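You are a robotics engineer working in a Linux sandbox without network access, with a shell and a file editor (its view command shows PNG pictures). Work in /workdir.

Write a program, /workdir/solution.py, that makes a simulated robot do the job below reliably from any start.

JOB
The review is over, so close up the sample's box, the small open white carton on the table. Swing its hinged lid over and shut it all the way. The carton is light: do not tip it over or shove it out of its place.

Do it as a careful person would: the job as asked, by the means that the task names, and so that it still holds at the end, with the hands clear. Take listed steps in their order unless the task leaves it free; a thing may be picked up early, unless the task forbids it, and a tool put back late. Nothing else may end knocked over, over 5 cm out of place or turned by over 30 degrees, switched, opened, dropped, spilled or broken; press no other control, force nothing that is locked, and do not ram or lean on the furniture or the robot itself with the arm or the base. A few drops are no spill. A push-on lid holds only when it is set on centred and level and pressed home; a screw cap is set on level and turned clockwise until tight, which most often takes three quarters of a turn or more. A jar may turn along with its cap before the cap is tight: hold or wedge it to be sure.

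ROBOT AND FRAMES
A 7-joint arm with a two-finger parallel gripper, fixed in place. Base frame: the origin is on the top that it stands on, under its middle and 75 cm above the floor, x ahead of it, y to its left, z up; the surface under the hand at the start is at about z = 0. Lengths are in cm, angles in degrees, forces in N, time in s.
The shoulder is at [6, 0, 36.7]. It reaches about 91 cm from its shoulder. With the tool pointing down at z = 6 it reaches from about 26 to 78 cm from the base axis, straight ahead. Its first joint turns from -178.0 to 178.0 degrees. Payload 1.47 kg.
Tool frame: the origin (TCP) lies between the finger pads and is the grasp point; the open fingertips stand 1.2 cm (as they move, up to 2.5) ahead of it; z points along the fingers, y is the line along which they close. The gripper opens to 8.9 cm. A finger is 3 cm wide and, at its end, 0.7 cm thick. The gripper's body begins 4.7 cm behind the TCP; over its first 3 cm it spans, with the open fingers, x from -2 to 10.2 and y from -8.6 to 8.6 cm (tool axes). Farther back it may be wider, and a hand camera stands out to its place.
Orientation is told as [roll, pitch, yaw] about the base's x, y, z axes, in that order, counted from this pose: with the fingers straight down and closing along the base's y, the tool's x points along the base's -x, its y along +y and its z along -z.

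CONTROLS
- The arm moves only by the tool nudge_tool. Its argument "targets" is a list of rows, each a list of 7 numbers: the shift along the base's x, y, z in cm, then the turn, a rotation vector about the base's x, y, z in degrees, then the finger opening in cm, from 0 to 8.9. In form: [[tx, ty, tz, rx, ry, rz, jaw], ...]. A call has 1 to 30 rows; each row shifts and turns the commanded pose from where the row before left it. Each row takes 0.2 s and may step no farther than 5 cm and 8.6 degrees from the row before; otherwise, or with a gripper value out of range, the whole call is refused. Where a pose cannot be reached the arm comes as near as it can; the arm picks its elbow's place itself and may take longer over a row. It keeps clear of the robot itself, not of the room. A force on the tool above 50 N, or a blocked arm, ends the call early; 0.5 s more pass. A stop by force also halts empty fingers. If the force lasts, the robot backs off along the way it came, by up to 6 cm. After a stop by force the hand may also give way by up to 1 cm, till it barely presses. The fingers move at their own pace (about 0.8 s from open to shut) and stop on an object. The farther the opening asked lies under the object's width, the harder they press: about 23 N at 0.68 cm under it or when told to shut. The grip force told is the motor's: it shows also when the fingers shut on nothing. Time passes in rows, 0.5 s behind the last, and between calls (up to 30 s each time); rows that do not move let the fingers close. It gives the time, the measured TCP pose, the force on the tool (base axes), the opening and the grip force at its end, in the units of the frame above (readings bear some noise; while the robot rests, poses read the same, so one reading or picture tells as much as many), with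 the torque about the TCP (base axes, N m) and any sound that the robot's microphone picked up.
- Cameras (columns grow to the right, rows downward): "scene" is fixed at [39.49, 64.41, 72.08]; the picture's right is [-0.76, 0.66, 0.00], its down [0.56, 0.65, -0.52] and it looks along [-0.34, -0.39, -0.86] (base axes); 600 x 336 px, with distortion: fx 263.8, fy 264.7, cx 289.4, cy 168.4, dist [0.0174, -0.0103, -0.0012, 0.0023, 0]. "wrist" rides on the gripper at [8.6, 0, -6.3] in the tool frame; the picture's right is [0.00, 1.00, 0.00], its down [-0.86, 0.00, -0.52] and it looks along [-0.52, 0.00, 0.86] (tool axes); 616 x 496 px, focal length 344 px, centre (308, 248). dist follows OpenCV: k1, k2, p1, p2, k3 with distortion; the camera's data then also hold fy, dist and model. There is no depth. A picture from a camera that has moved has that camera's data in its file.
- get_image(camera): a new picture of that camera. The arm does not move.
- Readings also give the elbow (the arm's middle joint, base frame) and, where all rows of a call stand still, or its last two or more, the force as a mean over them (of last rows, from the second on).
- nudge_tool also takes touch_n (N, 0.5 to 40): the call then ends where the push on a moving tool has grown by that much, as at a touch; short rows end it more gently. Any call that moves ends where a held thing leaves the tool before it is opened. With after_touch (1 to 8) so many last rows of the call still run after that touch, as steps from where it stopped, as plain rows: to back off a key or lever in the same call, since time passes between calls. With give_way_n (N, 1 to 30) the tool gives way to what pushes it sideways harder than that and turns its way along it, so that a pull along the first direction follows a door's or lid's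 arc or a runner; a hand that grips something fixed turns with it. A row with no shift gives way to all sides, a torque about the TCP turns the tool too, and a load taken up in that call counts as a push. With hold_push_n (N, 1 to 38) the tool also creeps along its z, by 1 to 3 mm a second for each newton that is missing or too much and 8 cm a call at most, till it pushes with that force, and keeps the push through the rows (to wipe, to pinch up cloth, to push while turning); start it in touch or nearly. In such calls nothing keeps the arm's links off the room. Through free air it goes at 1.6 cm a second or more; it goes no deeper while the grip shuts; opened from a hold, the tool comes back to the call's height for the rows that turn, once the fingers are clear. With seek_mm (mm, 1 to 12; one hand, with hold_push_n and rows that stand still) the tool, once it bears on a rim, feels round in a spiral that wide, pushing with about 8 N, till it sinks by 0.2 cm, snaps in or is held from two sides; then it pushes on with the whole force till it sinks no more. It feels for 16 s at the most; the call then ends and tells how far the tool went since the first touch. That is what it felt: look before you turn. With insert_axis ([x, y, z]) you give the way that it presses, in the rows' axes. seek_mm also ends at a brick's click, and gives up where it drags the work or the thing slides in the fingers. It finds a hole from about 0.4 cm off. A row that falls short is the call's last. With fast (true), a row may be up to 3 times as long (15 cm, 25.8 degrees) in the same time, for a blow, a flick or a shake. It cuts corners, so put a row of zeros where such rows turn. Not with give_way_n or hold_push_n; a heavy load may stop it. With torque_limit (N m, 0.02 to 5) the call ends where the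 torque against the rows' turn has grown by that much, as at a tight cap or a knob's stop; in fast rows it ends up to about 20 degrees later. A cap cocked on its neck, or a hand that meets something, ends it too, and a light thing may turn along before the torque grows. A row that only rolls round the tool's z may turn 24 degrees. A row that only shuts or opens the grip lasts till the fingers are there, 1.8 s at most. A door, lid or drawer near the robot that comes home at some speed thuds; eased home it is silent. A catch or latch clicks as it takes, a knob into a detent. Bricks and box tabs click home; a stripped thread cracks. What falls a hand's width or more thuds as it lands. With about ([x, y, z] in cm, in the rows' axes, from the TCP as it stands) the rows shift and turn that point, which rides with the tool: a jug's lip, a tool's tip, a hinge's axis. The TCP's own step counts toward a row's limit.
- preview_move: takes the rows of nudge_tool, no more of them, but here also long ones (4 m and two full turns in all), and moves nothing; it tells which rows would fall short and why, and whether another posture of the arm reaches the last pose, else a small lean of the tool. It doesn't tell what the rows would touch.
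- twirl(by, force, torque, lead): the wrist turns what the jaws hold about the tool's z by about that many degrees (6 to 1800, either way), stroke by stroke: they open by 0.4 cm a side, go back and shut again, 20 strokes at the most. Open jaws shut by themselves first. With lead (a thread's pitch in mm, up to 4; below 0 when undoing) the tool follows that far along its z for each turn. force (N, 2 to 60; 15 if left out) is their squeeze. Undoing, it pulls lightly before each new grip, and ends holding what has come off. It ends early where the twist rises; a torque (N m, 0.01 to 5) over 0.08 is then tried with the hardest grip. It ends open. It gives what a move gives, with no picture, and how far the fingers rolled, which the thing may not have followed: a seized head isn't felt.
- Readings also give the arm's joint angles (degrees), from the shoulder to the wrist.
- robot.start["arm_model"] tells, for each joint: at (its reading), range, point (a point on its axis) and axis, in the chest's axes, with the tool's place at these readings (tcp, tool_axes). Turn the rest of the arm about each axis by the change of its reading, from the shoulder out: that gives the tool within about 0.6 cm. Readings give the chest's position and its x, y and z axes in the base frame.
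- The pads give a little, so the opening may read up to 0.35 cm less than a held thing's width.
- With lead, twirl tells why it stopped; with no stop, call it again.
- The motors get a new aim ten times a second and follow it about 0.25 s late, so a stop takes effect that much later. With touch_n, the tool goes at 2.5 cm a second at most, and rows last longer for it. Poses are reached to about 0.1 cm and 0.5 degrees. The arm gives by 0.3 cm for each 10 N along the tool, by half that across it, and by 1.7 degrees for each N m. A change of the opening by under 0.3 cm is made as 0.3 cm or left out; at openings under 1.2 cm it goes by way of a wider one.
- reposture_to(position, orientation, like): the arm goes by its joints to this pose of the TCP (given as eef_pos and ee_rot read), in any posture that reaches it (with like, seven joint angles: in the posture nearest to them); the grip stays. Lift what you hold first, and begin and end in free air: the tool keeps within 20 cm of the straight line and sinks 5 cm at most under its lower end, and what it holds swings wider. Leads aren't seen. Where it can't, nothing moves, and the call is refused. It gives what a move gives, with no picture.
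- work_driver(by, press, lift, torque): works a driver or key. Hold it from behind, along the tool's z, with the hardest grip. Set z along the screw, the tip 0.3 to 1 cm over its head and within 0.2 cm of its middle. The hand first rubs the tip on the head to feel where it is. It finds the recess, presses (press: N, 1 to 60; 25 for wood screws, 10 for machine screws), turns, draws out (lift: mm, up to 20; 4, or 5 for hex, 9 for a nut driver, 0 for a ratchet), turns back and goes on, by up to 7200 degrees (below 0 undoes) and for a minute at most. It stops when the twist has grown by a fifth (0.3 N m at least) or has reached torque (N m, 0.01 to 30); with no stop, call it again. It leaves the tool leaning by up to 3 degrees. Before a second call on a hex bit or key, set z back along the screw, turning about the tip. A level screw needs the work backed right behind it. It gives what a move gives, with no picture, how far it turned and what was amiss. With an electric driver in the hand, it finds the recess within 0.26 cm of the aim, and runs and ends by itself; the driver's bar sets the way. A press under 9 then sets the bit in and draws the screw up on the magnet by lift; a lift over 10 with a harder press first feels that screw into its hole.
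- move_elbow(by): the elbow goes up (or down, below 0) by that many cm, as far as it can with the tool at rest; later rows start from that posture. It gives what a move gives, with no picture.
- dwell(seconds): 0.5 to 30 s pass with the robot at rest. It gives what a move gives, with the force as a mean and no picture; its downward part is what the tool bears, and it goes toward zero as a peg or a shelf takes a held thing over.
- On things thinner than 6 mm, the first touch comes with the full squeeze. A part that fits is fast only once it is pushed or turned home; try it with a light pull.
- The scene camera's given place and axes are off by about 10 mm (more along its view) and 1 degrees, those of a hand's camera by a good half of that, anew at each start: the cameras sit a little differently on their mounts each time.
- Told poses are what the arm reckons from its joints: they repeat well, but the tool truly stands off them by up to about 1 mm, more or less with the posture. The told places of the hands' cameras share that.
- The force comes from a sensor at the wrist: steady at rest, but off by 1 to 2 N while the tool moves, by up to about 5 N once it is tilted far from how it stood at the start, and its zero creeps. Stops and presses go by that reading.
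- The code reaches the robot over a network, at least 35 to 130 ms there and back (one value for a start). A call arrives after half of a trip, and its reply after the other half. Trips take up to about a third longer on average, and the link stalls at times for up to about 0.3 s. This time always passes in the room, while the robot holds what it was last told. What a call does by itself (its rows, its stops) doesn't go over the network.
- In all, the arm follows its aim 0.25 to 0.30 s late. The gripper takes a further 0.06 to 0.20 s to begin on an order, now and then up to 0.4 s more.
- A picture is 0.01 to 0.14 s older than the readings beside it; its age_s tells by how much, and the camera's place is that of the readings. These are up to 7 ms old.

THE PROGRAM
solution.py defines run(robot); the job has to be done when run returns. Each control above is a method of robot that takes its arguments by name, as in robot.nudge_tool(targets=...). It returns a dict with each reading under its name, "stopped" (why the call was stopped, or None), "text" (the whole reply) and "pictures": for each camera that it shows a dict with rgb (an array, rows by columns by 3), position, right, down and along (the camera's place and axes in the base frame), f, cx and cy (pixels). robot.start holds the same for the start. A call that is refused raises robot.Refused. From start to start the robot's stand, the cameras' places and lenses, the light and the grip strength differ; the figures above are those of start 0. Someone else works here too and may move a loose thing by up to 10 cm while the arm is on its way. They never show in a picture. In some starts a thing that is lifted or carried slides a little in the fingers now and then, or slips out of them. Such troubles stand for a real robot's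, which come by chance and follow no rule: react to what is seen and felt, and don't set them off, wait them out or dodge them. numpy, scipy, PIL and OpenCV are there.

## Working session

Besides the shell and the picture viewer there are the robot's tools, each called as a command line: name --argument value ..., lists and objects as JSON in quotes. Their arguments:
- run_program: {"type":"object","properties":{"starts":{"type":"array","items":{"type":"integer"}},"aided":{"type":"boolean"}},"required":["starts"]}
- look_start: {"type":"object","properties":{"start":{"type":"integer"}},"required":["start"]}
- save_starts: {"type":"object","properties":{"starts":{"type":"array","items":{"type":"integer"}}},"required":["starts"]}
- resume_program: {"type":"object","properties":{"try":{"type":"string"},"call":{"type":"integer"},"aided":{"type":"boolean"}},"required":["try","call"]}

Start 0 reads:
t: 0.0
eef_pos: [-14.7, 43.27, 27.31]
ee_rot: [0.0, 0.2, -0.1]
force: [0.0, 0.0, 0.0]
wrist_torque: [0.0, 0.0, 0.0]
finger_gap: 8.9
finger_force: 0.1
joint angles: [77.3, 6.7, 39.2, 120.0, -4.9, 54.9, -60.7]
elbow: [4.39, 8.01, 65.31]
chest position: [-0.01, -0.0, 36.68]
chest axes: [[1.0, -0.0002, 0.0], [0.0002, 1.0, 0.0], [0.0, 0.0, 1.0]]
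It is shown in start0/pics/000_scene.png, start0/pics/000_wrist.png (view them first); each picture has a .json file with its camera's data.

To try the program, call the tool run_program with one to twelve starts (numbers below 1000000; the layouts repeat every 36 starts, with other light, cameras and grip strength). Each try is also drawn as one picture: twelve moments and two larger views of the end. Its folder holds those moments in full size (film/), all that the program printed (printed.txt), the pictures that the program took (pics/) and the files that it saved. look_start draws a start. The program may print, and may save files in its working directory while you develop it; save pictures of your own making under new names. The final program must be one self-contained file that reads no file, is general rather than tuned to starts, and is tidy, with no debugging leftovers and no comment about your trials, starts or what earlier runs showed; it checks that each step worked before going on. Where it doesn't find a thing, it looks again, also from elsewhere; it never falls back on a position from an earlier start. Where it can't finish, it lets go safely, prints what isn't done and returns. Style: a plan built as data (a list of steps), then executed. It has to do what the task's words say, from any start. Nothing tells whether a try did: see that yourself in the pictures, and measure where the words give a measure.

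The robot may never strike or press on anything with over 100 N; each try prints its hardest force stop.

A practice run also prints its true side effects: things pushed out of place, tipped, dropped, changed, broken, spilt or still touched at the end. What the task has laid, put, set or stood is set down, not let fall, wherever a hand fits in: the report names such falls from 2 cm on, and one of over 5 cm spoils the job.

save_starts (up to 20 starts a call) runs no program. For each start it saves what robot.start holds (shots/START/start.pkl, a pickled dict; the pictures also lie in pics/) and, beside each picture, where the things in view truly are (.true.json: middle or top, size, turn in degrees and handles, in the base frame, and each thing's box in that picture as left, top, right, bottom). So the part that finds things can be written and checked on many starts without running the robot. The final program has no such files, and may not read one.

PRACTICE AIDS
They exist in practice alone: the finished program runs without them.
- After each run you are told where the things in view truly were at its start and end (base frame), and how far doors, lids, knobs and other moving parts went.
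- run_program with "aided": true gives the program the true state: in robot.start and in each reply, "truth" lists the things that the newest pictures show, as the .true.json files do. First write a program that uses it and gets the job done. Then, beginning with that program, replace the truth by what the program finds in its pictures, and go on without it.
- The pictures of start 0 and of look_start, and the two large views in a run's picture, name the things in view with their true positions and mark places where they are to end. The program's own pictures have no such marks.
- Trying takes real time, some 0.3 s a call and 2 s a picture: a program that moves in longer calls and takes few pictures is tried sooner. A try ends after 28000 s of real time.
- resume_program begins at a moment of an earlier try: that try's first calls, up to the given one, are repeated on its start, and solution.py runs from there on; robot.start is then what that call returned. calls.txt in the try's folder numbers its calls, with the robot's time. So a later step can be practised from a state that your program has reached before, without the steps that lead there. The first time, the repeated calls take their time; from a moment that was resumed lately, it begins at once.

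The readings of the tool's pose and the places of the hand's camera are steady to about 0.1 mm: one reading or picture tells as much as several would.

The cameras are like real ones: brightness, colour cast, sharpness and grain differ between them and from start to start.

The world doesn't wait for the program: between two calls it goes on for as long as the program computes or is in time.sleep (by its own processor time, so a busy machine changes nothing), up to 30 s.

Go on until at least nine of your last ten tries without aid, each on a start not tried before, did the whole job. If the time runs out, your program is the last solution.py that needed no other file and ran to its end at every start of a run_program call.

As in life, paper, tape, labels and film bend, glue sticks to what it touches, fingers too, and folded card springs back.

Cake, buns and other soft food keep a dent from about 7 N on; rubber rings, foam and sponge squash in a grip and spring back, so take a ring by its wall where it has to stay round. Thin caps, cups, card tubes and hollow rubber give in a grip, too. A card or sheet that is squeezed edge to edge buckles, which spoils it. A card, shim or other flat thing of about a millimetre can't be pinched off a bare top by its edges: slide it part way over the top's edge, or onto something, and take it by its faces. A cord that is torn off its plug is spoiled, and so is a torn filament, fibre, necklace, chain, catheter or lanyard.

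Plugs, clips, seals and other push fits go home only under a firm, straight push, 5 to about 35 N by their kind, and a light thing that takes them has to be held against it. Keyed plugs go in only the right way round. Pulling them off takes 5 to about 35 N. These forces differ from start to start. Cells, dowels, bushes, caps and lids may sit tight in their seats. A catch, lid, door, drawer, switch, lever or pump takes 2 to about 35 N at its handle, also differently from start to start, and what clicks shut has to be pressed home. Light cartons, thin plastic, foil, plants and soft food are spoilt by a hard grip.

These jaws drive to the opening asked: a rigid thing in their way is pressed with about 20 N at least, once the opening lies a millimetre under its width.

View /workdir/start0/pics/000_scene.png

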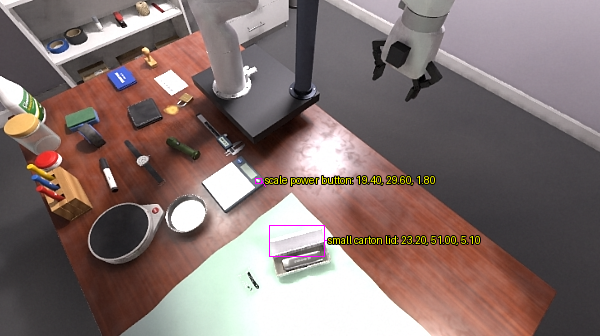

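View /workdir/start0/pics/000_wrist.png

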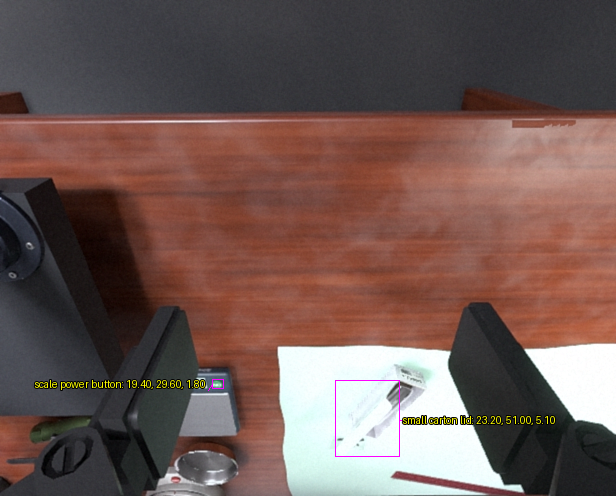

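```bash
cd /workdir; ls -laR . | head -50; cat start0/pics/*.json; nproc; python3 -c "import cv2, scipy, numpy; print(cv2.__version__, scipy.__version__, numpy.__version__)"
```

```text
.:
total 16
drwxr-xr-x  4 agent agent 4096 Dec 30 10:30 .
drwxr-xr-x 22 root  root  4096 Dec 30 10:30 ..
drwxr-xr-x  2 agent agent 4096 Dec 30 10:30 pics
drwxr-xr-x  3 agent agent 4096 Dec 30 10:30 start0

./pics:
total 8
drwxr-xr-x 2 agent agent 4096 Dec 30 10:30 .
drwxr-xr-x 4 agent agent 4096 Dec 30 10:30 ..

./start0:
total 12
drwxr-xr-x 3 agent agent 4096 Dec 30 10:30 .
drwxr-xr-x 4 agent agent 4096 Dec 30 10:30 ..
drwxr-xr-x 2 agent agent 4096 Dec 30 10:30 pics

./start0/pics:
total 688
drwxr-xr-x 2 agent agent   4096 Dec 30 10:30 .
drwxr-xr-x 3 agent agent   4096 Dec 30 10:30 ..
-rw-r--r-- 1 agent agent    273 Jan  1  1970 000_scene.json
-rw-r--r-- 1 agent agent 287025 Jan  1  1970 000_scene.png
-rw-r--r-- 1 agent agent    193 Jan  1  1970 000_wrist.json
-rw-r--r-- 1 agent agent 396178 Jan  1  1970 000_wrist.png
{"position": [39.49, 64.41, 72.08], "right": [-0.7551, 0.6556, 0.0], "down": [0.5608, 0.6459, -0.518], "along": [-0.3396, -0.3911, -0.8554], "f": 263.8, "cx": 289.4, "cy": 168.4, "fy": 264.7, "dist": [0.0174, -0.0103, -0.0012, 0.0023, 0], "model": "radial", "age_s": 0.062}{"position": [-23.26, 43.25, 33.62], "right": [0.0022, 1.0, -0.0018], "down": [0.8572, -0.0011, 0.515], "along": [0.515, -0.0026, -0.8572], "f": 344.1, "cx": 308.0, "cy": 248.0, "age_s": 0.039}2
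4.12.0 1.16.1 2.3.5
```

save_starts --starts '[0,1,2,3,4,5,6,7,8,9,10,11,12,13,14,15,16,17,18,19]'

```text
shots/0: start.pkl, pics/000_scene.true.json, pics/000_wrist.true.json
shots/1: start.pkl, pics/000_scene.true.json, pics/000_wrist.true.json
shots/2: start.pkl, pics/000_scene.true.json, pics/000_wrist.true.json
shots/3: start.pkl, pics/000_scene.true.json, pics/000_wrist.true.json
shots/4: start.pkl, pics/000_scene.true.json, pics/000_wrist.true.json
shots/5: start.pkl, pics/000_scene.true.json, pics/000_wrist.true.json
shots/6: start.pkl, pics/000_scene.true.json, pics/000_wrist.true.json
shots/7: start.pkl, pics/000_scene.true.json, pics/000_wrist.true.json
shots/8: start.pkl, pics/000_scene.true.json, pics/000_wrist.true.json
shots/9: start.pkl, pics/000_scene.true.json, pics/000_wrist.true.json
shots/10: start.pkl, pics/000_scene.true.json, pics/000_wrist.true.json
shots/11: start.pkl, pics/000_scene.true.json, pics/000_wrist.true.json
shots/12: start.pkl, pics/000_scene.true.json, pics/000_wrist.true.json
shots/13: start.pkl, pics/000_scene.true.json, pics/000_wrist.true.json
shots/14: start.pkl, pics/000_scene.true.json, pics/000_wrist.true.json
shots/15: start.pkl, pics/000_scene.true.json, pics/000_wrist.true.json
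shots/16: start.pkl, pics/000_scene.true.json, pics/000_wrist.true.json
shots/17: start.pkl, pics/000_scene.true.json, pics/000_wrist.true.json
shots/18: start.pkl, pics/000_scene.true.json, pics/000_wrist.true.json
shots/19: start.pkl, pics/000_scene.true.json, pics/000_wrist.true.json
```

look_start --start 1

```text
t: 0.0
eef_pos: [46.3, 26.68, 25.71]
ee_rot: [0.0, 0.0, -0.1]
force: [0.0, 0.0, 0.0]
wrist_torque: [0.0, 0.0, 0.0]
finger_gap: 8.87
finger_force: 0.1
joint angles: [9.3, 7.8, 25.0, 120.4, -4.2, 52.5, -143.3]
elbow: [14.21, 3.6, 65.11]
chest position: [0.0, 0.01, 36.7]
chest axes: [[1.0, -0.0002, 0.0], [0.0002, 1.0, 0.0], [0.0, 0.0, 1.0]]
pictures: runs/002_start1/pics/000_scene.png, runs/002_start1/pics/000_wrist.png
```

save_starts --starts '[20,21,22,23,24,25,26,27,28,29,30,31,32,33,34,35]'

```text
shots/20: start.pkl, pics/000_scene.true.json, pics/000_wrist.true.json
shots/21: start.pkl, pics/000_scene.true.json, pics/000_wrist.true.json
shots/22: start.pkl, pics/000_scene.true.json, pics/000_wrist.true.json
shots/23: start.pkl, pics/000_scene.true.json, pics/000_wrist.true.json
shots/24: start.pkl, pics/000_scene.true.json, pics/000_wrist.true.json
shots/25: start.pkl, pics/000_scene.true.json, pics/000_wrist.true.json
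shots/26: start.pkl, pics/000_scene.true.json, pics/000_wrist.true.json
shots/27: start.pkl, pics/000_scene.true.json, pics/000_wrist.true.json
shots/28: start.pkl, pics/000_scene.true.json, pics/000_wrist.true.json
shots/29: start.pkl, pics/000_scene.true.json, pics/000_wrist.true.json
shots/30: start.pkl, pics/000_scene.true.json, pics/000_wrist.true.json
shots/31: start.pkl, pics/000_scene.true.json, pics/000_wrist.true.json
shots/32: start.pkl, pics/000_scene.true.json, pics/000_wrist.true.json
shots/33: start.pkl, pics/000_scene.true.json, pics/000_wrist.true.json
shots/34: start.pkl, pics/000_scene.true.json, pics/000_wrist.true.json
shots/35: start.pkl, pics/000_scene.true.json, pics/000_wrist.true.json
```

```bash
cd /workdir; ls -R shots/0; cat shots/0/pics/*.true.json; python3 -c "
import pickle
d=pickle.load(open('shots/0/start.pkl','rb'))
for k,v in d.items():
    if k=='pictures':
        for c,p in v.items(): print(c,{a:(b if a!='rgb' else b.shape) for a,b in p.items()})
    else: print(k,v)
"
```

```text
shots/0:
pics
start.pkl

shots/0/pics:
000_scene.json
000_scene.png
000_scene.true.json
000_wrist.json
000_wrist.png
000_wrist.true.json
{"time_s": 0.0, "things": [{"name": "small carton lid", "centre": [23.2, 51.0, 5.1], "handles": [[22.6, 49.7, 6.7]], "moves": "turns", "axis": [0.9, -0.44, 0.0], "pivot": [23.9, 52.5, 3.0], "now": 130.0, "shut_open": [0.0, 150.0], "box": [269, 225, 324, 256]}, {"name": "scale power button", "centre": [19.4, 29.6, 1.8], "handles": [[19.4, 29.6, 2.1]], "moves": "slides", "axis": [0.0, 0.0, -1.0], "now": -0.0, "shut_open": [0.0, 0.2], "box": [255, 178, 261, 183]}]}{"time_s": 0.0, "things": [{"name": "small carton lid", "centre": [23.2, 51.0, 5.1], "handles": [[22.6, 49.7, 6.7]], "moves": "turns", "axis": [0.9, -0.44, 0.0],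 "pivot": [23.9, 52.5, 3.0], "now": 130.0, "shut_open": [0.0, 150.0], "box": [335, 380, 399, 456]}, {"name": "scale power button", "centre": [19.4, 29.6, 1.8], "handles": [[19.4, 29.6, 2.1]], "moves": "slides", "axis": [0.0, 0.0, -1.0], "now": -0.0, "shut_open": [0.0, 0.2], "box": [212, 379, 223, 388]}]}stopped None
text t: 0.0
eef_pos: [-14.7, 43.27, 27.31]
ee_rot: [0.0, 0.2, -0.1]
force: [0.0, 0.0, 0.0]
wrist_torque: [0.0, 0.0, 0.0]
finger_gap: 8.9
finger_force: 0.1
joint angles: [77.3, 6.7, 39.2, 120.0, -4.9, 54.9, -60.7]
elbow: [4.39, 8.01, 65.31]
chest position: [-0.01, -0.0, 36.68]
chest axes: [[1.0, -0.0002, 0.0], [0.0002, 1.0, 0.0], [0.0, 0.0, 1.0]]
t 0.0
eef_pos [-14.7, 43.27, 27.31]
ee_rot [0.0, 0.2, -0.1]
force [0.0, 0.0, 0.0]
wrist_torque [0.0, 0.0, 0.0]
finger_gap 8.9
finger_force 0.1
joint angles [77.3, 6.7, 39.2, 120.0, -4.9, 54.9, -60.7]
elbow [4.39, 8.01, 65.31]
chest position [-0.01, -0.0, 36.68]
chest axes [[1.0, -0.0002, 0.0], [0.0002, 1.0, 0.0], [0.0, 0.0, 1.0]]
scene {'position': array([39.49, 64.41, 72.08]), 'right': array([-0.7551,  0.6556,  0.    ]), 'down': array([ 0.5608,  0.6459, -0.518 ]), 'along': array([-0.3396, -0.3911, -0.8554]), 'f': 263.8, 'cx': 289.4, 'cy': 168.4, 'fy': 264.7, 'dist': array([ 0.0174, -0.0103, -0.0012,  0.0023,  0.    ]), 'model': 'radial', 'age_s': 0.062, 'rgb': (336, 600, 3)}
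wrist {'position': array([-23.26,  43.25,  33.62]), 'right': array([ 0.0022,  1.    , -0.0018]), 'down': array([ 0.8572, -0.0011,  0.515 ]), 'along': array([ 0.515 , -0.0026, -0.8572]), 'f': 344.1, 'cx': 308.0, 'cy': 248.0, 'age_s': 0.039, 'rgb': (496, 616, 3)}
arm_model {'at': [77.31, 6.69, 39.23, 119.96, -4.94, 54.91, -60.72], 'range': [[-175.0, 175.0], [-116.0, 118.0], [-175.0, 175.0], [-3.0, 181.0], [-175.0, 175.0], [-95.0, 178.0], [-175.0, 175.0]], 'point': [[6.0, 0.0, 0.0], [6.0, 0.0, 0.0], [6.75, 3.33, 29.1], [4.4, 8.0, 28.63], [-10.9, 36.65, 15.29], [-10.9, 36.65, 15.29], [-14.63, 43.28, 5.59]], 'axis': [[0.0, 0.0, 1.0], [-0.9756, 0.2197, 0.0], [0.0256, 0.1136, 0.9932], [-0.8937, -0.4427, 0.0736], [-0.4009, 0.7139, -0.5741], [-0.873, -0.4878, 0.0031], [-0.0032, -0.0007, -1.0]], 'slides': [False, False, False, False, False, False, False], 'tcp': [-14.68, 43.27, -9.39], 'tool_axes': [[-1.0, 0.0014, 0.0032], [0.0014, 1.0, -0.0007], [-0.0032, -0.0007, -1.0]]}
```

View /workdir/runs/002_start1/pics/000_scene.png

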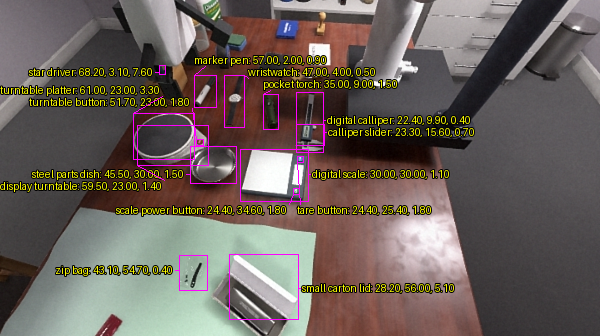

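View /workdir/runs/002_start1/pics/000_wrist.png

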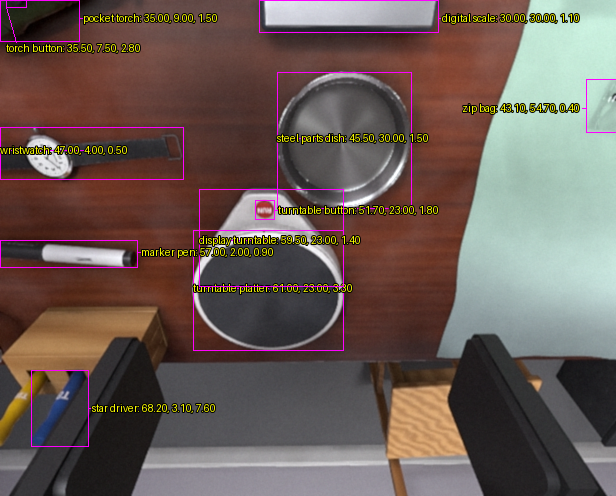

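```bash
cd /workdir; cat > tab.py <<'E'
import json,pickle,numpy as np
for s in range(36):
    d=pickle.load(open(f'shots/{s}/start.pkl','rb'))
    t=None
    for c in ('scene','wrist'):
        for th in json.load(open(f'shots/{s}/pics/000_{c}.true.json'))['things']:
            if 'carton' in th['name']:
                if t is None: t=th
                if th['name']!='small carton lid': print('   other',th)
    p=d['pictures']['scene']
    print(s, d['eef_pos'], d['ee_rot'], '|', t and (t['centre'],t['handles'],t['axis'],t['pivot'],t['now'],t['shut_open'],t['box']), np.round(p['position']), p['f'], p['rgb'].shape, d['pictures']['wrist']['f'])
E
python3 tab.py
python3 - <<'E'
from PIL import Image
ims=[Image.open(f'/workdir/shots/{s}/pics/000_scene.png') for s in range(36)]
for k in range(3):
    W=Image.new('RGB',(1800,336*4))
    for i in range(12):
        W.paste(ims[k*12+i],((i%3)*600,(i//3)*336))
    W.save(f'/workdir/pics/sheet{k}.png')
E
```

```text
0 [-14.7, 43.27, 27.31] [0.0, 0.2, -0.1] | ([23.2, 51.0, 5.1], [[22.6, 49.7, 6.7]], [0.9, -0.44, 0.0], [23.9, 52.5, 3.0], 130.0, [0.0, 150.0], [269, 225, 324, 256]) [39. 64. 72.] 263.8 (336, 600, 3) 344.1
1 [46.3, 26.68, 25.71] [0.0, 0.0, -0.1] | ([28.2, 56.0, 5.1], [[27.6, 54.7, 6.7]], [0.9, -0.44, 0.0], [28.9, 57.5, 3.0], 130.0, [0.0, 150.0], [229, 254, 298, 319]) [22. 64. 56.] 256.2 (336, 600, 3) 344.1
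   other {'name': 'carton', 'centre': [30.0, 54.7, 1.5], 'size': [14.0, 5.0, 2.9], 'yaw': -26.0, 'tilt': 0, 'foot_top_z': [0.1, 2.9], 'box': [222, 120, 267, 184]}
   other {'name': 'carton', 'centre': [30.0, 54.7, 1.5], 'size': [14.0, 5.0, 2.9], 'yaw': -26.0, 'tilt': 0, 'foot_top_z': [0.1, 2.9], 'box': [331, 136, 469, 296]}
2 [24.02, 47.16, 23.6] [0.0, 0.0, 0.0] | ([28.2, 51.0, 5.1], [[27.6, 49.7, 6.7]], [0.9, -0.44, 0.0], [28.9, 52.5, 3.0], 130.0, [0.0, 150.0], [205, 110, 247, 174]) [40. 65. 56.] 232.7 (336, 600, 3) 344.1
   other {'name': 'carton', 'centre': [25.0, 54.7, 1.5], 'size': [14.0, 5.0, 2.9], 'yaw': -26.0, 'tilt': 0, 'foot_top_z': [0.1, 2.9], 'box': [195, 249, 237, 308]}
   other {'name': 'carton', 'centre': [25.0, 54.7, 1.5], 'size': [14.0, 5.0, 2.9], 'yaw': -26.0, 'tilt': 0, 'foot_top_z': [0.1, 2.9], 'box': [535, 0, 616, 100]}
3 [36.48, 28.82, 28.64] [0.0, 0.0, 0.0] | ([23.2, 51.0, 5.1], [[22.6, 49.7, 6.7]], [0.9, -0.44, 0.0], [23.9, 52.5, 3.0], 130.0, [0.0, 150.0], [210, 241, 242, 294]) [ 5. 49. 72.] 226.3 (336, 600, 3) 344.1
   other {'name': 'carton', 'centre': [30.0, 59.7, 1.5], 'size': [14.0, 5.0, 2.9], 'yaw': -26.0, 'tilt': 0, 'foot_top_z': [0.1, 2.9], 'box': [282, 158, 314, 171]}
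   other {'name': 'carton', 'centre': [30.0, 59.7, 1.5], 'size': [14.0, 5.0, 2.9], 'yaw': -26.0, 'tilt': 0, 'foot_top_z': [0.1, 2.9], 'box': [416, 207, 540, 326]}
4 [15.96, 41.37, 28.18] [0.0, 0.0, 0.0] | ([28.2, 56.0, 5.1], [[27.6, 54.7, 6.7]], [0.9, -0.44, 0.0], [28.9, 57.5, 3.0], 130.0, [0.0, 150.0], [279, 150, 308, 165]) [ 40. -49.  57.] 268.2 (336, 600, 3) 344.1
   other {'name': 'carton', 'centre': [30.0, 54.7, 1.5], 'size': [14.0, 5.0, 2.9], 'yaw': -26.0, 'tilt': 0, 'foot_top_z': [0.1, 2.9], 'box': [278, 168, 318, 234]}
   other {'name': 'carton', 'centre': [30.0, 54.7, 1.5], 'size': [14.0, 5.0, 2.9], 'yaw': -26.0, 'tilt': 0, 'foot_top_z': [0.1, 2.9], 'box': [437, 0, 610, 191]}
5 [35.02, 38.17, 26.4] [0.0, 0.0, 0.0] | ([28.2, 51.0, 5.1], [[27.6, 49.7, 6.7]], [0.9, -0.44, 0.0], [28.9, 52.5, 3.0], 130.0, [0.0, 150.0], [299, 159, 334, 226]) [22. 65. 56.] 237.9 (336, 600, 3) 344.1
6 [33.52, 13.55, 22.3] [0.0, -0.2, -0.1] | ([23.2, 51.0, 5.1], [[22.6, 49.7, 6.7]], [0.9, -0.44, 0.0], [23.9, 52.5, 3.0], 130.0, [0.0, 150.0], [261, 217, 307, 252]) [39. 65. 72.] 237.1 (336, 600, 3) 344.1
7 [-8.27, 36.27, 28.17] [0.1, 0.0, -0.1] | ([28.2, 56.0, 5.1], [[27.6, 54.7, 6.7]], [0.9, -0.44, 0.0], [28.9, 57.5, 3.0], 130.0, [0.0, 150.0], [220, 260, 286, 299]) [22. 64. 56.] 238.7 (336, 600, 3) 344.1
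   other {'name': 'carton', 'centre': [30.0, 54.7, 1.5], 'size': [14.0, 5.0, 2.9], 'yaw': -26.0, 'tilt': 0, 'foot_top_z': [0.1, 2.9], 'box': [205, 287, 282, 344]}
   other {'name': 'carton', 'centre': [30.0, 54.7, 1.5], 'size': [14.0, 5.0, 2.9], 'yaw': -26.0, 'tilt': 0, 'foot_top_z': [0.1, 2.9], 'box': [544, 0, 616, 57]}
8 [45.12, 28.6, 30.95] [0.0, 0.0, 0.0] | ([28.2, 51.0, 5.1], [[27.6, 49.7, 6.7]], [0.9, -0.44, 0.0], [28.9, 52.5, 3.0], 130.0, [0.0, 150.0], [220, 268, 287, 319]) [22. 64. 56.] 228.0 (336, 600, 3) 344.1
   other {'name': 'carton', 'centre': [30.0, 59.7, 1.5], 'size': [14.0, 5.0, 2.9], 'yaw': -26.0, 'tilt': 0, 'foot_top_z': [0.1, 2.9], 'box': [445, 156, 483, 175]}
   other {'name': 'carton', 'centre': [30.0, 59.7, 1.5], 'size': [14.0, 5.0, 2.9], 'yaw': -26.0, 'tilt': 0, 'foot_top_z': [0.1, 2.9], 'box': [381, 265, 500, 377]}
9 [11.26, 45.41, 24.23] [0.0, 0.1, -0.1] | ([28.2, 56.0, 5.1], [[27.6, 54.7, 6.7]], [0.9, -0.44, 0.0], [28.9, 57.5, 3.0], 130.0, [0.0, 150.0], [445, 149, 475, 169]) [ 39. -64.  57.] 216.5 (336, 600, 3) 344.1
   other {'name': 'carton', 'centre': [30.0, 54.7, 1.5], 'size': [14.0, 5.0, 2.9], 'yaw': -26.0, 'tilt': 0, 'foot_top_z': [0.1, 2.9], 'box': [278, 219, 321, 283]}
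   other {'name': 'carton', 'centre': [30.0, 54.7, 1.5], 'size': [14.0, 5.0, 2.9], 'yaw': -26.0, 'tilt': 0, 'foot_top_z': [0.1, 2.9], 'box': [369, 189, 479, 306]}
10 [17.62, 41.64, 29.77] [0.0, 0.0, 0.0] | ([28.2, 51.0, 5.1], [[27.6, 49.7, 6.7]], [0.9, -0.44, 0.0], [28.9, 52.5, 3.0], 130.0, [0.0, 150.0], [266, 211, 303, 273]) [39. 50. 72.] 281.4 (336, 600, 3) 344.1
   other {'name': 'carton', 'centre': [30.0, 59.7, 1.5], 'size': [14.0, 5.0, 2.9], 'yaw': -26.0, 'tilt': 0, 'foot_top_z': [0.1, 2.9], 'box': [317, 247, 397, 320]}
   other {'name': 'carton', 'centre': [30.0, 59.7, 1.5], 'size': [14.0, 5.0, 2.9], 'yaw': -26.0, 'tilt': 0, 'foot_top_z': [0.1, 2.9], 'box': [524, 151, 616, 279]}
11 [25.03, 31.35, 25.23] [0.0, 0.0, 0.0] | ([28.2, 56.0, 5.1], [[27.6, 54.7, 6.7]], [0.9, -0.44, 0.0], [28.9, 57.5, 3.0], 130.0, [0.0, 150.0], [311, 229, 378, 294]) [39. 50. 56.] 275.2 (336, 600, 3) 344.1
12 [-6.67, 40.03, 27.75] [0.0, 0.0, 0.0] | ([28.2, 51.0, 5.1], [[27.6, 49.7, 6.7]], [0.9, -0.44, 0.0], [28.9, 52.5, 3.0], 130.0, [0.0, 150.0], [168, 158, 203, 166]) [ 40. -49.  57.] 244.7 (336, 600, 3) 344.1
   other {'name': 'carton', 'centre': [30.0, 59.7, 1.5], 'size': [14.0, 5.0, 2.9], 'yaw': -26.0, 'tilt': 0, 'foot_top_z': [0.1, 2.9], 'box': [410, 139, 447, 159]}
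   other {'name': 'carton', 'centre': [30.0, 59.7, 1.5], 'size': [14.0, 5.0, 2.9], 'yaw': -26.0, 'tilt': 0, 'foot_top_z': [0.1, 2.9], 'box': [491, 231, 616, 360]}
13 [15.54, 33.18, 22.65] [0.0, 0.0, 0.0] | ([28.2, 56.0, 5.1], [[27.6, 54.7, 6.7]], [0.9, -0.44, 0.0], [28.9, 57.5, 3.0], 130.0, [0.0, 150.0], [409, 132, 438, 153]) [ 39. -49.  56.] 230.0 (336, 600, 3) 344.1
   other {'name': 'carton', 'centre': [30.0, 54.7, 1.5], 'size': [14.0, 5.0, 2.9], 'yaw': -26.0, 'tilt': 0, 'foot_top_z': [0.1, 2.9], 'box': [496, 220, 543, 251]}
   other {'name': 'carton', 'centre': [30.0, 54.7, 1.5], 'size': [14.0, 5.0, 2.9], 'yaw': -26.0, 'tilt': 0, 'foot_top_z': [0.1, 2.9], 'box': [386, 299, 480, 389]}
14 [1.99, 37.49, 28.93] [0.0, 0.0, 0.0] | ([28.2, 51.0, 5.1], [[27.6, 49.7, 6.7]], [0.9, -0.44, 0.0], [28.9, 52.5, 3.0], 130.0, [0.0, 150.0], [496, 214, 531, 244]) [ 39. -64.  73.] 246.9 (336, 600, 3) 344.1
   other {'name': 'carton', 'centre': [30.0, 59.7, 1.5], 'size': [14.0, 5.0, 2.9], 'yaw': -26.0, 'tilt': 0, 'foot_top_z': [0.1, 2.9], 'box': [273, 179, 300, 190]}
   other {'name': 'carton', 'centre': [30.0, 59.7, 1.5], 'size': [14.0, 5.0, 2.9], 'yaw': -26.0, 'tilt': 0, 'foot_top_z': [0.1, 2.9], 'box': [438, 230, 552, 330]}
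15 [11.27, 35.69, 30.45] [0.0, 0.1, 0.0] | ([28.2, 56.0, 5.1], [[27.6, 54.7, 6.7]], [0.9, -0.44, 0.0], [28.9, 57.5, 3.0], 130.0, [0.0, 150.0], [270, 173, 295, 185]) [ 40. -49.  57.] 229.8 (336, 600, 3) 344.1
   other {'name': 'carton', 'centre': [30.0, 54.7, 1.5], 'size': [14.0, 5.0, 2.9], 'yaw': -26.0, 'tilt': 0, 'foot_top_z': [0.1, 2.9], 'box': [226, 276, 292, 350]}
   other {'name': 'carton', 'centre': [30.0, 54.7, 1.5], 'size': [14.0, 5.0, 2.9], 'yaw': -26.0, 'tilt': 0, 'foot_top_z': [0.1, 2.9], 'box': [378, 128, 541, 297]}
16 [25.26, 42.84, 21.69] [-0.1, 0.0, 0.1] | ([28.2, 51.0, 5.1], [[27.6, 49.7, 6.7]], [0.9, -0.44, 0.0], [28.9, 52.5, 3.0], 130.0, [0.0, 150.0], [216, 261, 278, 325]) [39. 65. 56.] 205.3 (336, 600, 3) 344.1
17 [43.04, 31.6, 31.34] [0.1, -0.1, 0.0] | ([28.2, 56.0, 5.1], [[27.5, 54.7, 6.7]], [0.9, -0.44, 0.0], [28.9, 57.5, 3.0], 130.0, [0.0, 150.0], [225, 255, 290, 318]) [22. 64. 56.] 237.6 (336, 600, 3) 344.1
   other {'name': 'carton', 'centre': [30.0, 54.7, 1.5], 'size': [14.0, 5.0, 2.9], 'yaw': -26.0, 'tilt': 0, 'foot_top_z': [0.1, 2.9], 'box': [205, 238, 275, 274]}
   other {'name': 'carton', 'centre': [30.0, 54.7, 1.5], 'size': [14.0, 5.0, 2.9], 'yaw': -26.0, 'tilt': 0, 'foot_top_z': [0.1, 2.9], 'box': [310, 344, 394, 430]}
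18 [-2.74, 48.95, 26.08] [0.1, 0.0, -0.2] | ([28.2, 51.0, 5.1], [[27.6, 49.7, 6.7]], [0.9, -0.44, 0.0], [28.9, 52.5, 3.0], 130.0, [0.0, 150.0], [210, 220, 276, 249]) [22. 64. 56.] 251.2 (336, 600, 3) 344.1
19 [40.44, 20.32, 22.66] [0.0, 0.0, 0.0] | ([28.2, 56.0, 5.1], [[27.6, 54.7, 6.7]], [0.9, -0.44, 0.0], [28.9, 57.5, 3.0], 130.0, [0.0, 150.0], [244, 243, 303, 308]) [22. 64. 56.] 251.4 (336, 600, 3) 344.1
   other {'name': 'carton', 'centre': [30.0, 54.7, 1.5], 'size': [14.0, 5.0, 2.9], 'yaw': -26.0, 'tilt': 0, 'foot_top_z': [0.1, 2.9], 'box': [495, 182, 549, 213]}
   other {'name': 'carton', 'centre': [30.0, 54.7, 1.5], 'size': [14.0, 5.0, 2.9], 'yaw': -26.0, 'tilt': 0, 'foot_top_z': [0.1, 2.9], 'box': [307, 281, 388, 375]}
20 [4.69, 50.0, 29.67] [0.1, 0.0, 0.0] | ([28.2, 51.0, 5.1], [[27.6, 49.7, 6.7]], [0.9, -0.44, 0.0], [28.9, 52.5, 3.0], 130.0, [0.0, 150.0], [495, 173, 536, 206]) [ 39. -49.  57.] 251.0 (336, 600, 3) 344.1
21 [37.1, 12.6, 29.7] [0.1, -0.1, 0.0] | ([28.2, 51.0, 5.1], [[27.6, 49.7, 6.7]], [0.9, -0.44, 0.0], [28.9, 52.5, 3.0], 130.0, [0.0, 150.0], [173, 285, 228, 309]) [ 5. 50. 72.] 235.0 (336, 600, 3) 344.1
   other {'name': 'carton', 'centre': [30.0, 54.7, 1.5], 'size': [14.0, 5.0, 2.9], 'yaw': -26.0, 'tilt': 0, 'foot_top_z': [0.1, 2.9], 'box': [484, 183, 530, 208]}
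   other {'name': 'carton', 'centre': [30.0, 54.7, 1.5], 'size': [14.0, 5.0, 2.9], 'yaw': -26.0, 'tilt': 0, 'foot_top_z': [0.1, 2.9], 'box': [412, 203, 542, 329]}
22 [16.53, 37.14, 26.69] [0.0, 0.0, 0.0] | ([28.2, 51.0, 5.1], [[27.6, 49.7, 6.7]], [0.9, -0.44, 0.0], [28.9, 52.5, 3.0], 130.0, [0.0, 150.0], [484, 175, 520, 202]) [ 39. -64.  57.] 224.2 (336, 600, 3) 344.1
   other {'name': 'carton', 'centre': [30.0, 54.7, 1.5], 'size': [14.0, 5.0, 2.9], 'yaw': -26.0, 'tilt': 0, 'foot_top_z': [0.1, 2.9], 'box': [307, 271, 384, 318]}
   other {'name': 'carton', 'centre': [30.0, 54.7, 1.5], 'size': [14.0, 5.0, 2.9], 'yaw': -26.0, 'tilt': 0, 'foot_top_z': [0.1, 2.9], 'box': [530, 71, 616, 201]}
23 [31.48, 25.07, 30.85] [0.0, 0.0, -0.1] | ([28.2, 51.0, 5.1], [[27.6, 49.7, 6.7]], [0.9, -0.44, 0.0], [28.9, 52.5, 3.0], 130.0, [0.0, 150.0], [305, 253, 374, 290]) [40. 49. 56.] 228.0 (336, 600, 3) 344.1
   other {'name': 'carton', 'centre': [30.0, 54.7, 1.5], 'size': [14.0, 5.0, 2.9], 'yaw': -26.0, 'tilt': 0, 'foot_top_z': [0.1, 2.9], 'box': [289, 217, 338, 260]}
   other {'name': 'carton', 'centre': [30.0, 54.7, 1.5], 'size': [14.0, 5.0, 2.9], 'yaw': -26.0, 'tilt': 0, 'foot_top_z': [0.1, 2.9], 'box': [283, 322, 358, 405]}
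24 [-3.68, 53.25, 29.5] [0.0, 0.0, 0.0] | ([28.2, 51.0, 5.1], [[27.6, 49.7, 6.7]], [0.9, -0.44, 0.0], [28.9, 52.5, 3.0], 130.0, [0.0, 150.0], [284, 207, 327, 244]) [40. 50. 72.] 230.1 (336, 600, 3) 344.1
   other {'name': 'carton', 'centre': [30.0, 54.7, 1.5], 'size': [14.0, 5.0, 2.9], 'yaw': -26.0, 'tilt': 0, 'foot_top_z': [0.1, 2.9], 'box': [319, 234, 349, 249]}
   other {'name': 'carton', 'centre': [30.0, 54.7, 1.5], 'size': [14.0, 5.0, 2.9], 'yaw': -26.0, 'tilt': 0, 'foot_top_z': [0.1, 2.9], 'box': [363, 254, 468, 360]}
25 [10.55, 41.49, 26.43] [-0.1, 0.1, -0.1] | ([28.2, 51.0, 5.1], [[27.6, 49.7, 6.7]], [0.9, -0.44, 0.0], [28.9, 52.5, 3.0], 130.0, [0.0, 150.0], [316, 228, 343, 243]) [ 40. -64.  57.] 244.1 (336, 600, 3) 344.1
   other {'name': 'carton', 'centre': [30.0, 54.7, 1.5], 'size': [14.0, 5.0, 2.9], 'yaw': -26.0, 'tilt': 0, 'foot_top_z': [0.1, 2.9], 'box': [286, 287, 354, 335]}
   other {'name': 'carton', 'centre': [30.0, 54.7, 1.5], 'size': [14.0, 5.0, 2.9], 'yaw': -26.0, 'tilt': 0, 'foot_top_z': [0.1, 2.9], 'box': [304, 297, 389, 391]}
26 [2.69, 50.08, 29.41] [0.0, 0.0, 0.0] | ([28.2, 51.0, 5.1], [[27.6, 49.7, 6.7]], [0.9, -0.44, 0.0], [28.9, 52.5, 3.0], 130.0, [0.0, 150.0], [292, 268, 358, 305]) [40. 64. 56.] 208.7 (336, 600, 3) 344.1
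   other {'name': 'carton', 'centre': [30.0, 54.7, 1.5], 'size': [14.0, 5.0, 2.9], 'yaw': -26.0, 'tilt': 0, 'foot_top_z': [0.1, 2.9], 'box': [222, 225, 250, 235]}
   other {'name': 'carton', 'centre': [30.0, 54.7, 1.5], 'size': [14.0, 5.0, 2.9], 'yaw': -26.0, 'tilt': 0, 'foot_top_z': [0.1, 2.9], 'box': [345, 270, 469, 393]}
27 [12.32, 45.07, 21.94] [0.0, 0.0, 0.1] | ([28.2, 51.0, 5.1], [[27.5, 49.7, 6.7]], [0.9, -0.44, 0.0], [28.9, 52.5, 3.0], 130.0, [0.0, 150.0], [219, 220, 244, 230]) [ 40. -64.  57.] 218.9 (336, 600, 3) 344.1
   other {'name': 'carton', 'centre': [30.0, 54.7, 1.5], 'size': [14.0, 5.0, 2.9], 'yaw': -26.0, 'tilt': 0, 'foot_top_z': [0.1, 2.9], 'box': [200, 296, 234, 310]}
   other {'name': 'carton', 'centre': [30.0, 54.7, 1.5], 'size': [14.0, 5.0, 2.9], 'yaw': -26.0, 'tilt': 0, 'foot_top_z': [0.1, 2.9], 'box': [414, 219, 539, 338]}
28 [14.51, 35.59, 27.77] [0.0, 0.0, 0.0] | ([28.2, 51.0, 5.1], [[27.6, 49.7, 6.7]], [0.9, -0.44, 0.0], [28.9, 52.5, 3.0], 130.0, [0.0, 150.0], [195, 291, 228, 303]) [ 40. -63.  57.] 259.6 (336, 600, 3) 344.1
29 [-5.83, 39.15, 29.91] [-0.1, 0.0, 0.0] | ([28.2, 51.0, 5.1], [[27.6, 49.7, 6.7]], [0.9, -0.44, 0.0], [28.9, 52.5, 3.0], 130.0, [0.0, 150.0], [312, 284, 370, 329]) [40. 64. 72.] 222.5 (336, 600, 3) 344.1
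   other {'name': 'carton', 'centre': [30.0, 54.7, 1.5], 'size': [14.0, 5.0, 2.9], 'yaw': -26.0, 'tilt': 0, 'foot_top_z': [0.1, 2.9], 'box': [287, 227, 349, 262]}
   other {'name': 'carton', 'centre': [30.0, 54.7, 1.5], 'size': [14.0, 5.0, 2.9], 'yaw': -26.0, 'tilt': 0, 'foot_top_z': [0.1, 2.9], 'box': [431, 214, 569, 338]}
30 [17.34, 34.22, 25.87] [0.0, 0.0, 0.0] | ([28.2, 51.0, 5.1], [[27.6, 49.7, 6.7]], [0.9, -0.44, 0.0], [28.9, 52.5, 3.0], 130.0, [0.0, 150.0], [291, 211, 353, 239]) [40. 64. 56.] 224.2 (336, 600, 3) 344.1
31 [35.34, 17.25, 31.4] [0.0, 0.0, -0.1] | ([28.2, 51.0, 5.1], [[27.6, 49.7, 6.7]], [0.9, -0.44, 0.0], [28.9, 52.5, 3.0], 130.0, [0.0, 150.0], [274, 225, 308, 270]) [ 6. 50. 72.] 240.9 (336, 600, 3) 344.1
32 [48.71, 18.8, 24.89] [0.0, -0.1, 0.0] | ([28.2, 51.0, 5.1], [[27.6, 49.7, 6.7]], [0.9, -0.44, 0.0], [28.9, 52.5, 3.0], 130.0, [0.0, 150.0], [210, 110, 243, 118]) [ 22. -49.  72.] 258.3 (336, 600, 3) 344.1
   other {'name': 'carton', 'centre': [30.0, 54.7, 1.5], 'size': [14.0, 5.0, 2.9], 'yaw': -26.0, 'tilt': 0, 'foot_top_z': [0.1, 2.9], 'box': [297, 212, 368, 264]}
   other {'name': 'carton', 'centre': [30.0, 54.7, 1.5], 'size': [14.0, 5.0, 2.9], 'yaw': -26.0, 'tilt': 0, 'foot_top_z': [0.1, 2.9], 'box': [331, 169, 443, 299]}
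33 [20.52, 46.55, 27.98] [0.0, 0.0, 0.0] | ([28.2, 51.0, 5.1], [[27.6, 49.7, 6.7]], [0.9, -0.44, 0.0], [28.9, 52.5, 3.0], 130.0, [0.0, 150.0], [307, 194, 377, 239]) [40. 64. 56.] 251.5 (336, 600, 3) 344.1
34 [-12.5, 51.81, 21.91] [-0.1, 0.0, 0.0] | ([28.2, 51.0, 5.1], [[27.6, 49.7, 6.7]], [0.9, -0.44, 0.0], [28.9, 52.5, 3.0], 130.0, [0.0, 150.0], [231, 282, 291, 331]) [22. 64. 56.] 198.9 (336, 600, 3) 344.1
   other {'name': 'carton', 'centre': [30.0, 54.7, 1.5], 'size': [14.0, 5.0, 2.9], 'yaw': -26.0, 'tilt': 0, 'foot_top_z': [0.1, 2.9], 'box': [216, 248, 286, 306]}
   other {'name': 'carton', 'centre': [30.0, 54.7, 1.5], 'size': [14.0, 5.0, 2.9], 'yaw': -26.0, 'tilt': 0, 'foot_top_z': [0.1, 2.9]}
35 [31.76, 22.79, 23.06] [0.0, 0.0, 0.0] | ([28.2, 51.0, 5.1], [[27.5, 49.7, 6.7]], [0.9, -0.44, 0.0], [28.9, 52.5, 3.0], 130.0, [0.0, 150.0], [230, 231, 292, 280]) [22. 64. 56.] 235.7 (336, 600, 3) 344.1
```

View /workdir/pics/sheet0.png

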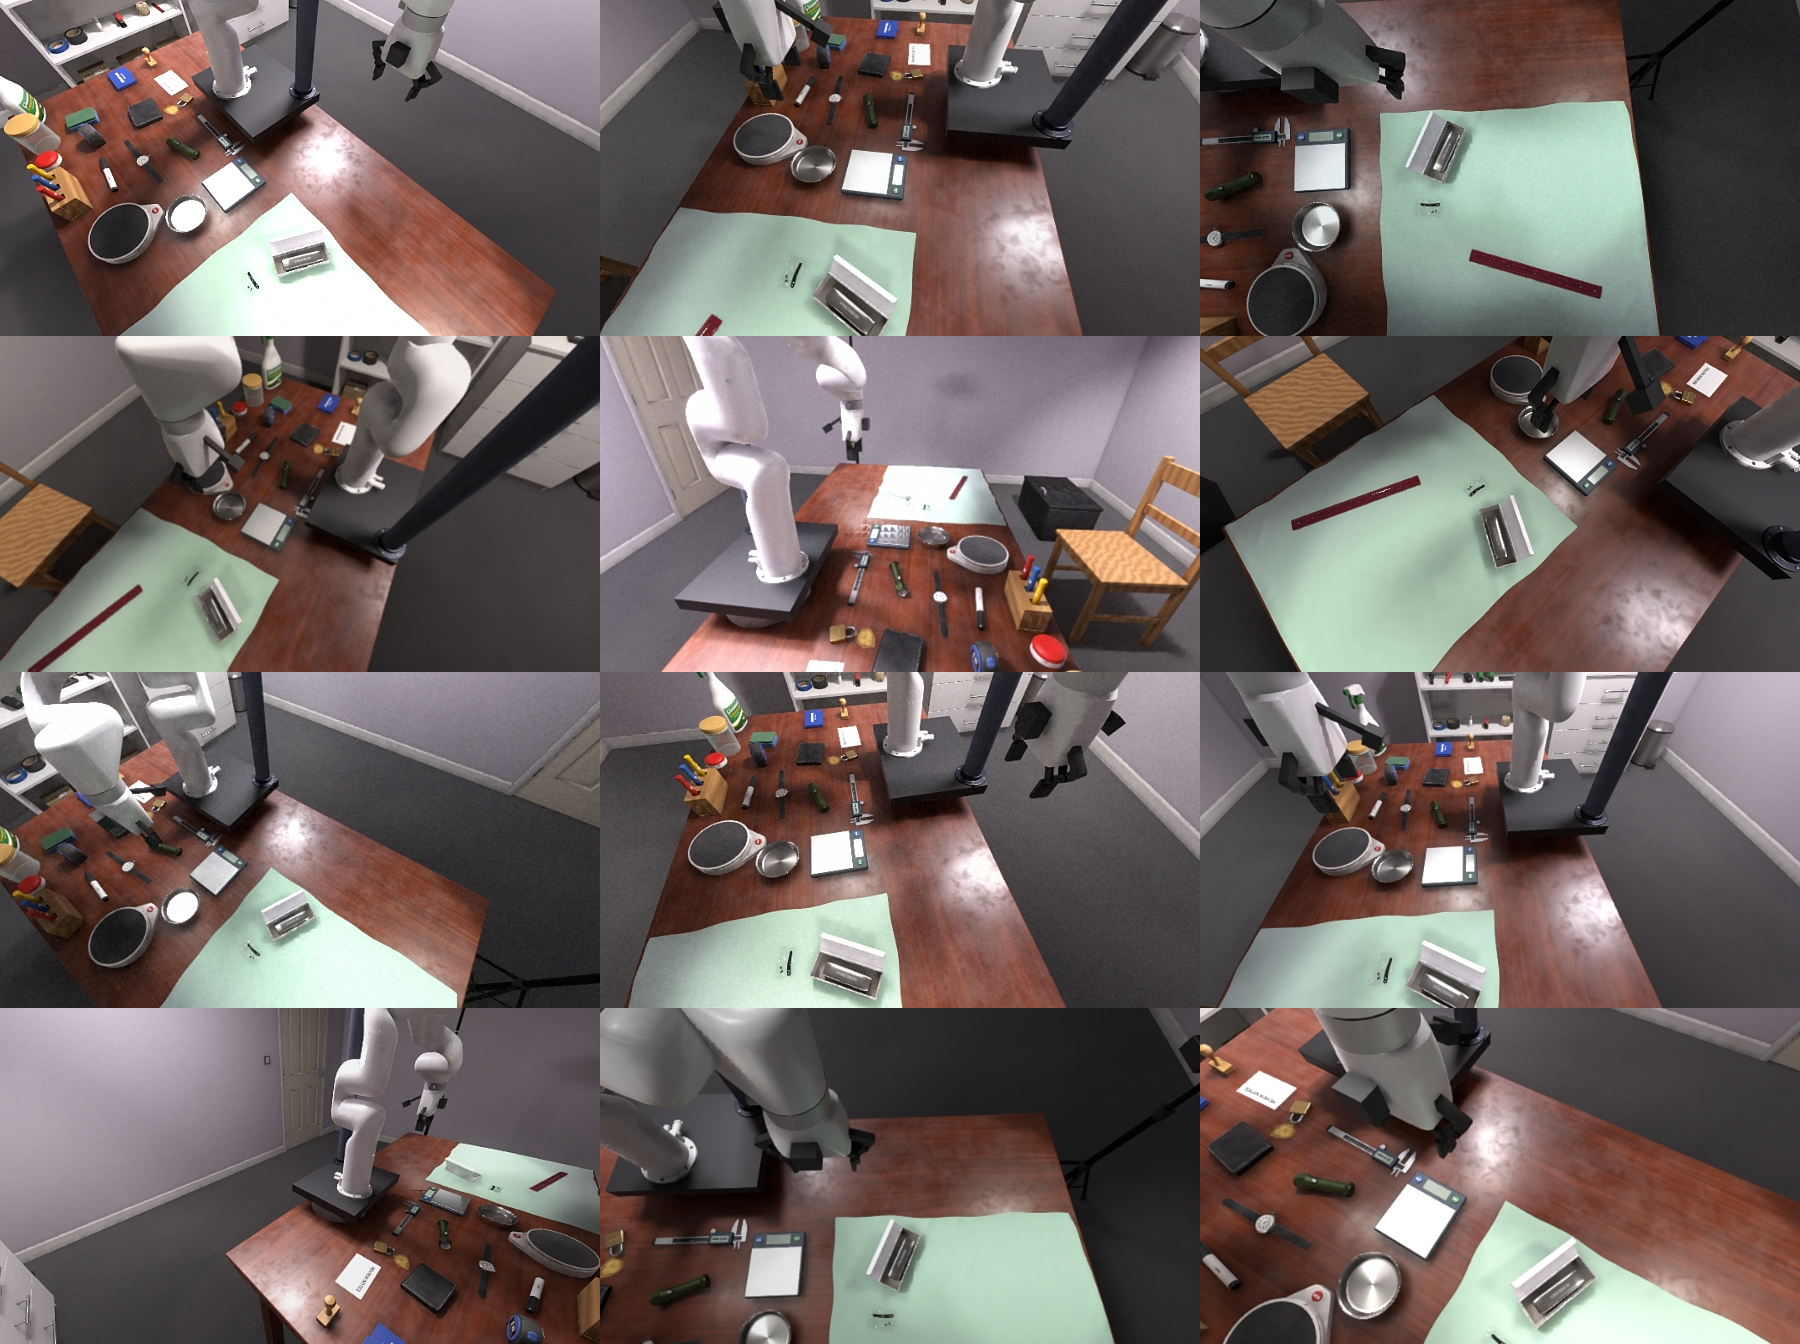

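```bash
cd /workdir; python3 - <<'E'
from PIL import Image
import json
L=[2,16,33,4,9,10,15,22,27,28,30,18]
W=Image.new('RGB',(1600,1200))
for i,s in enumerate(L):
    im=Image.open(f'shots/{s}/pics/000_wrist.png')
    b=[t['box'] for t in json.load(open(f'shots/{s}/pics/000_wrist.true.json'))['things'] if t['name']=='carton'][0]
    cx,cy=(b[0]+b[2])//2-10,(b[1]+b[3])//2
    W.paste(im.crop((cx-100,cy-100,cx+100,cy+100)).resize((400,400),Image.BICUBIC),((i%4)*400,(i//4)*400))
W.save('pics/zoom.png')
E
```

```text
(no output)
```

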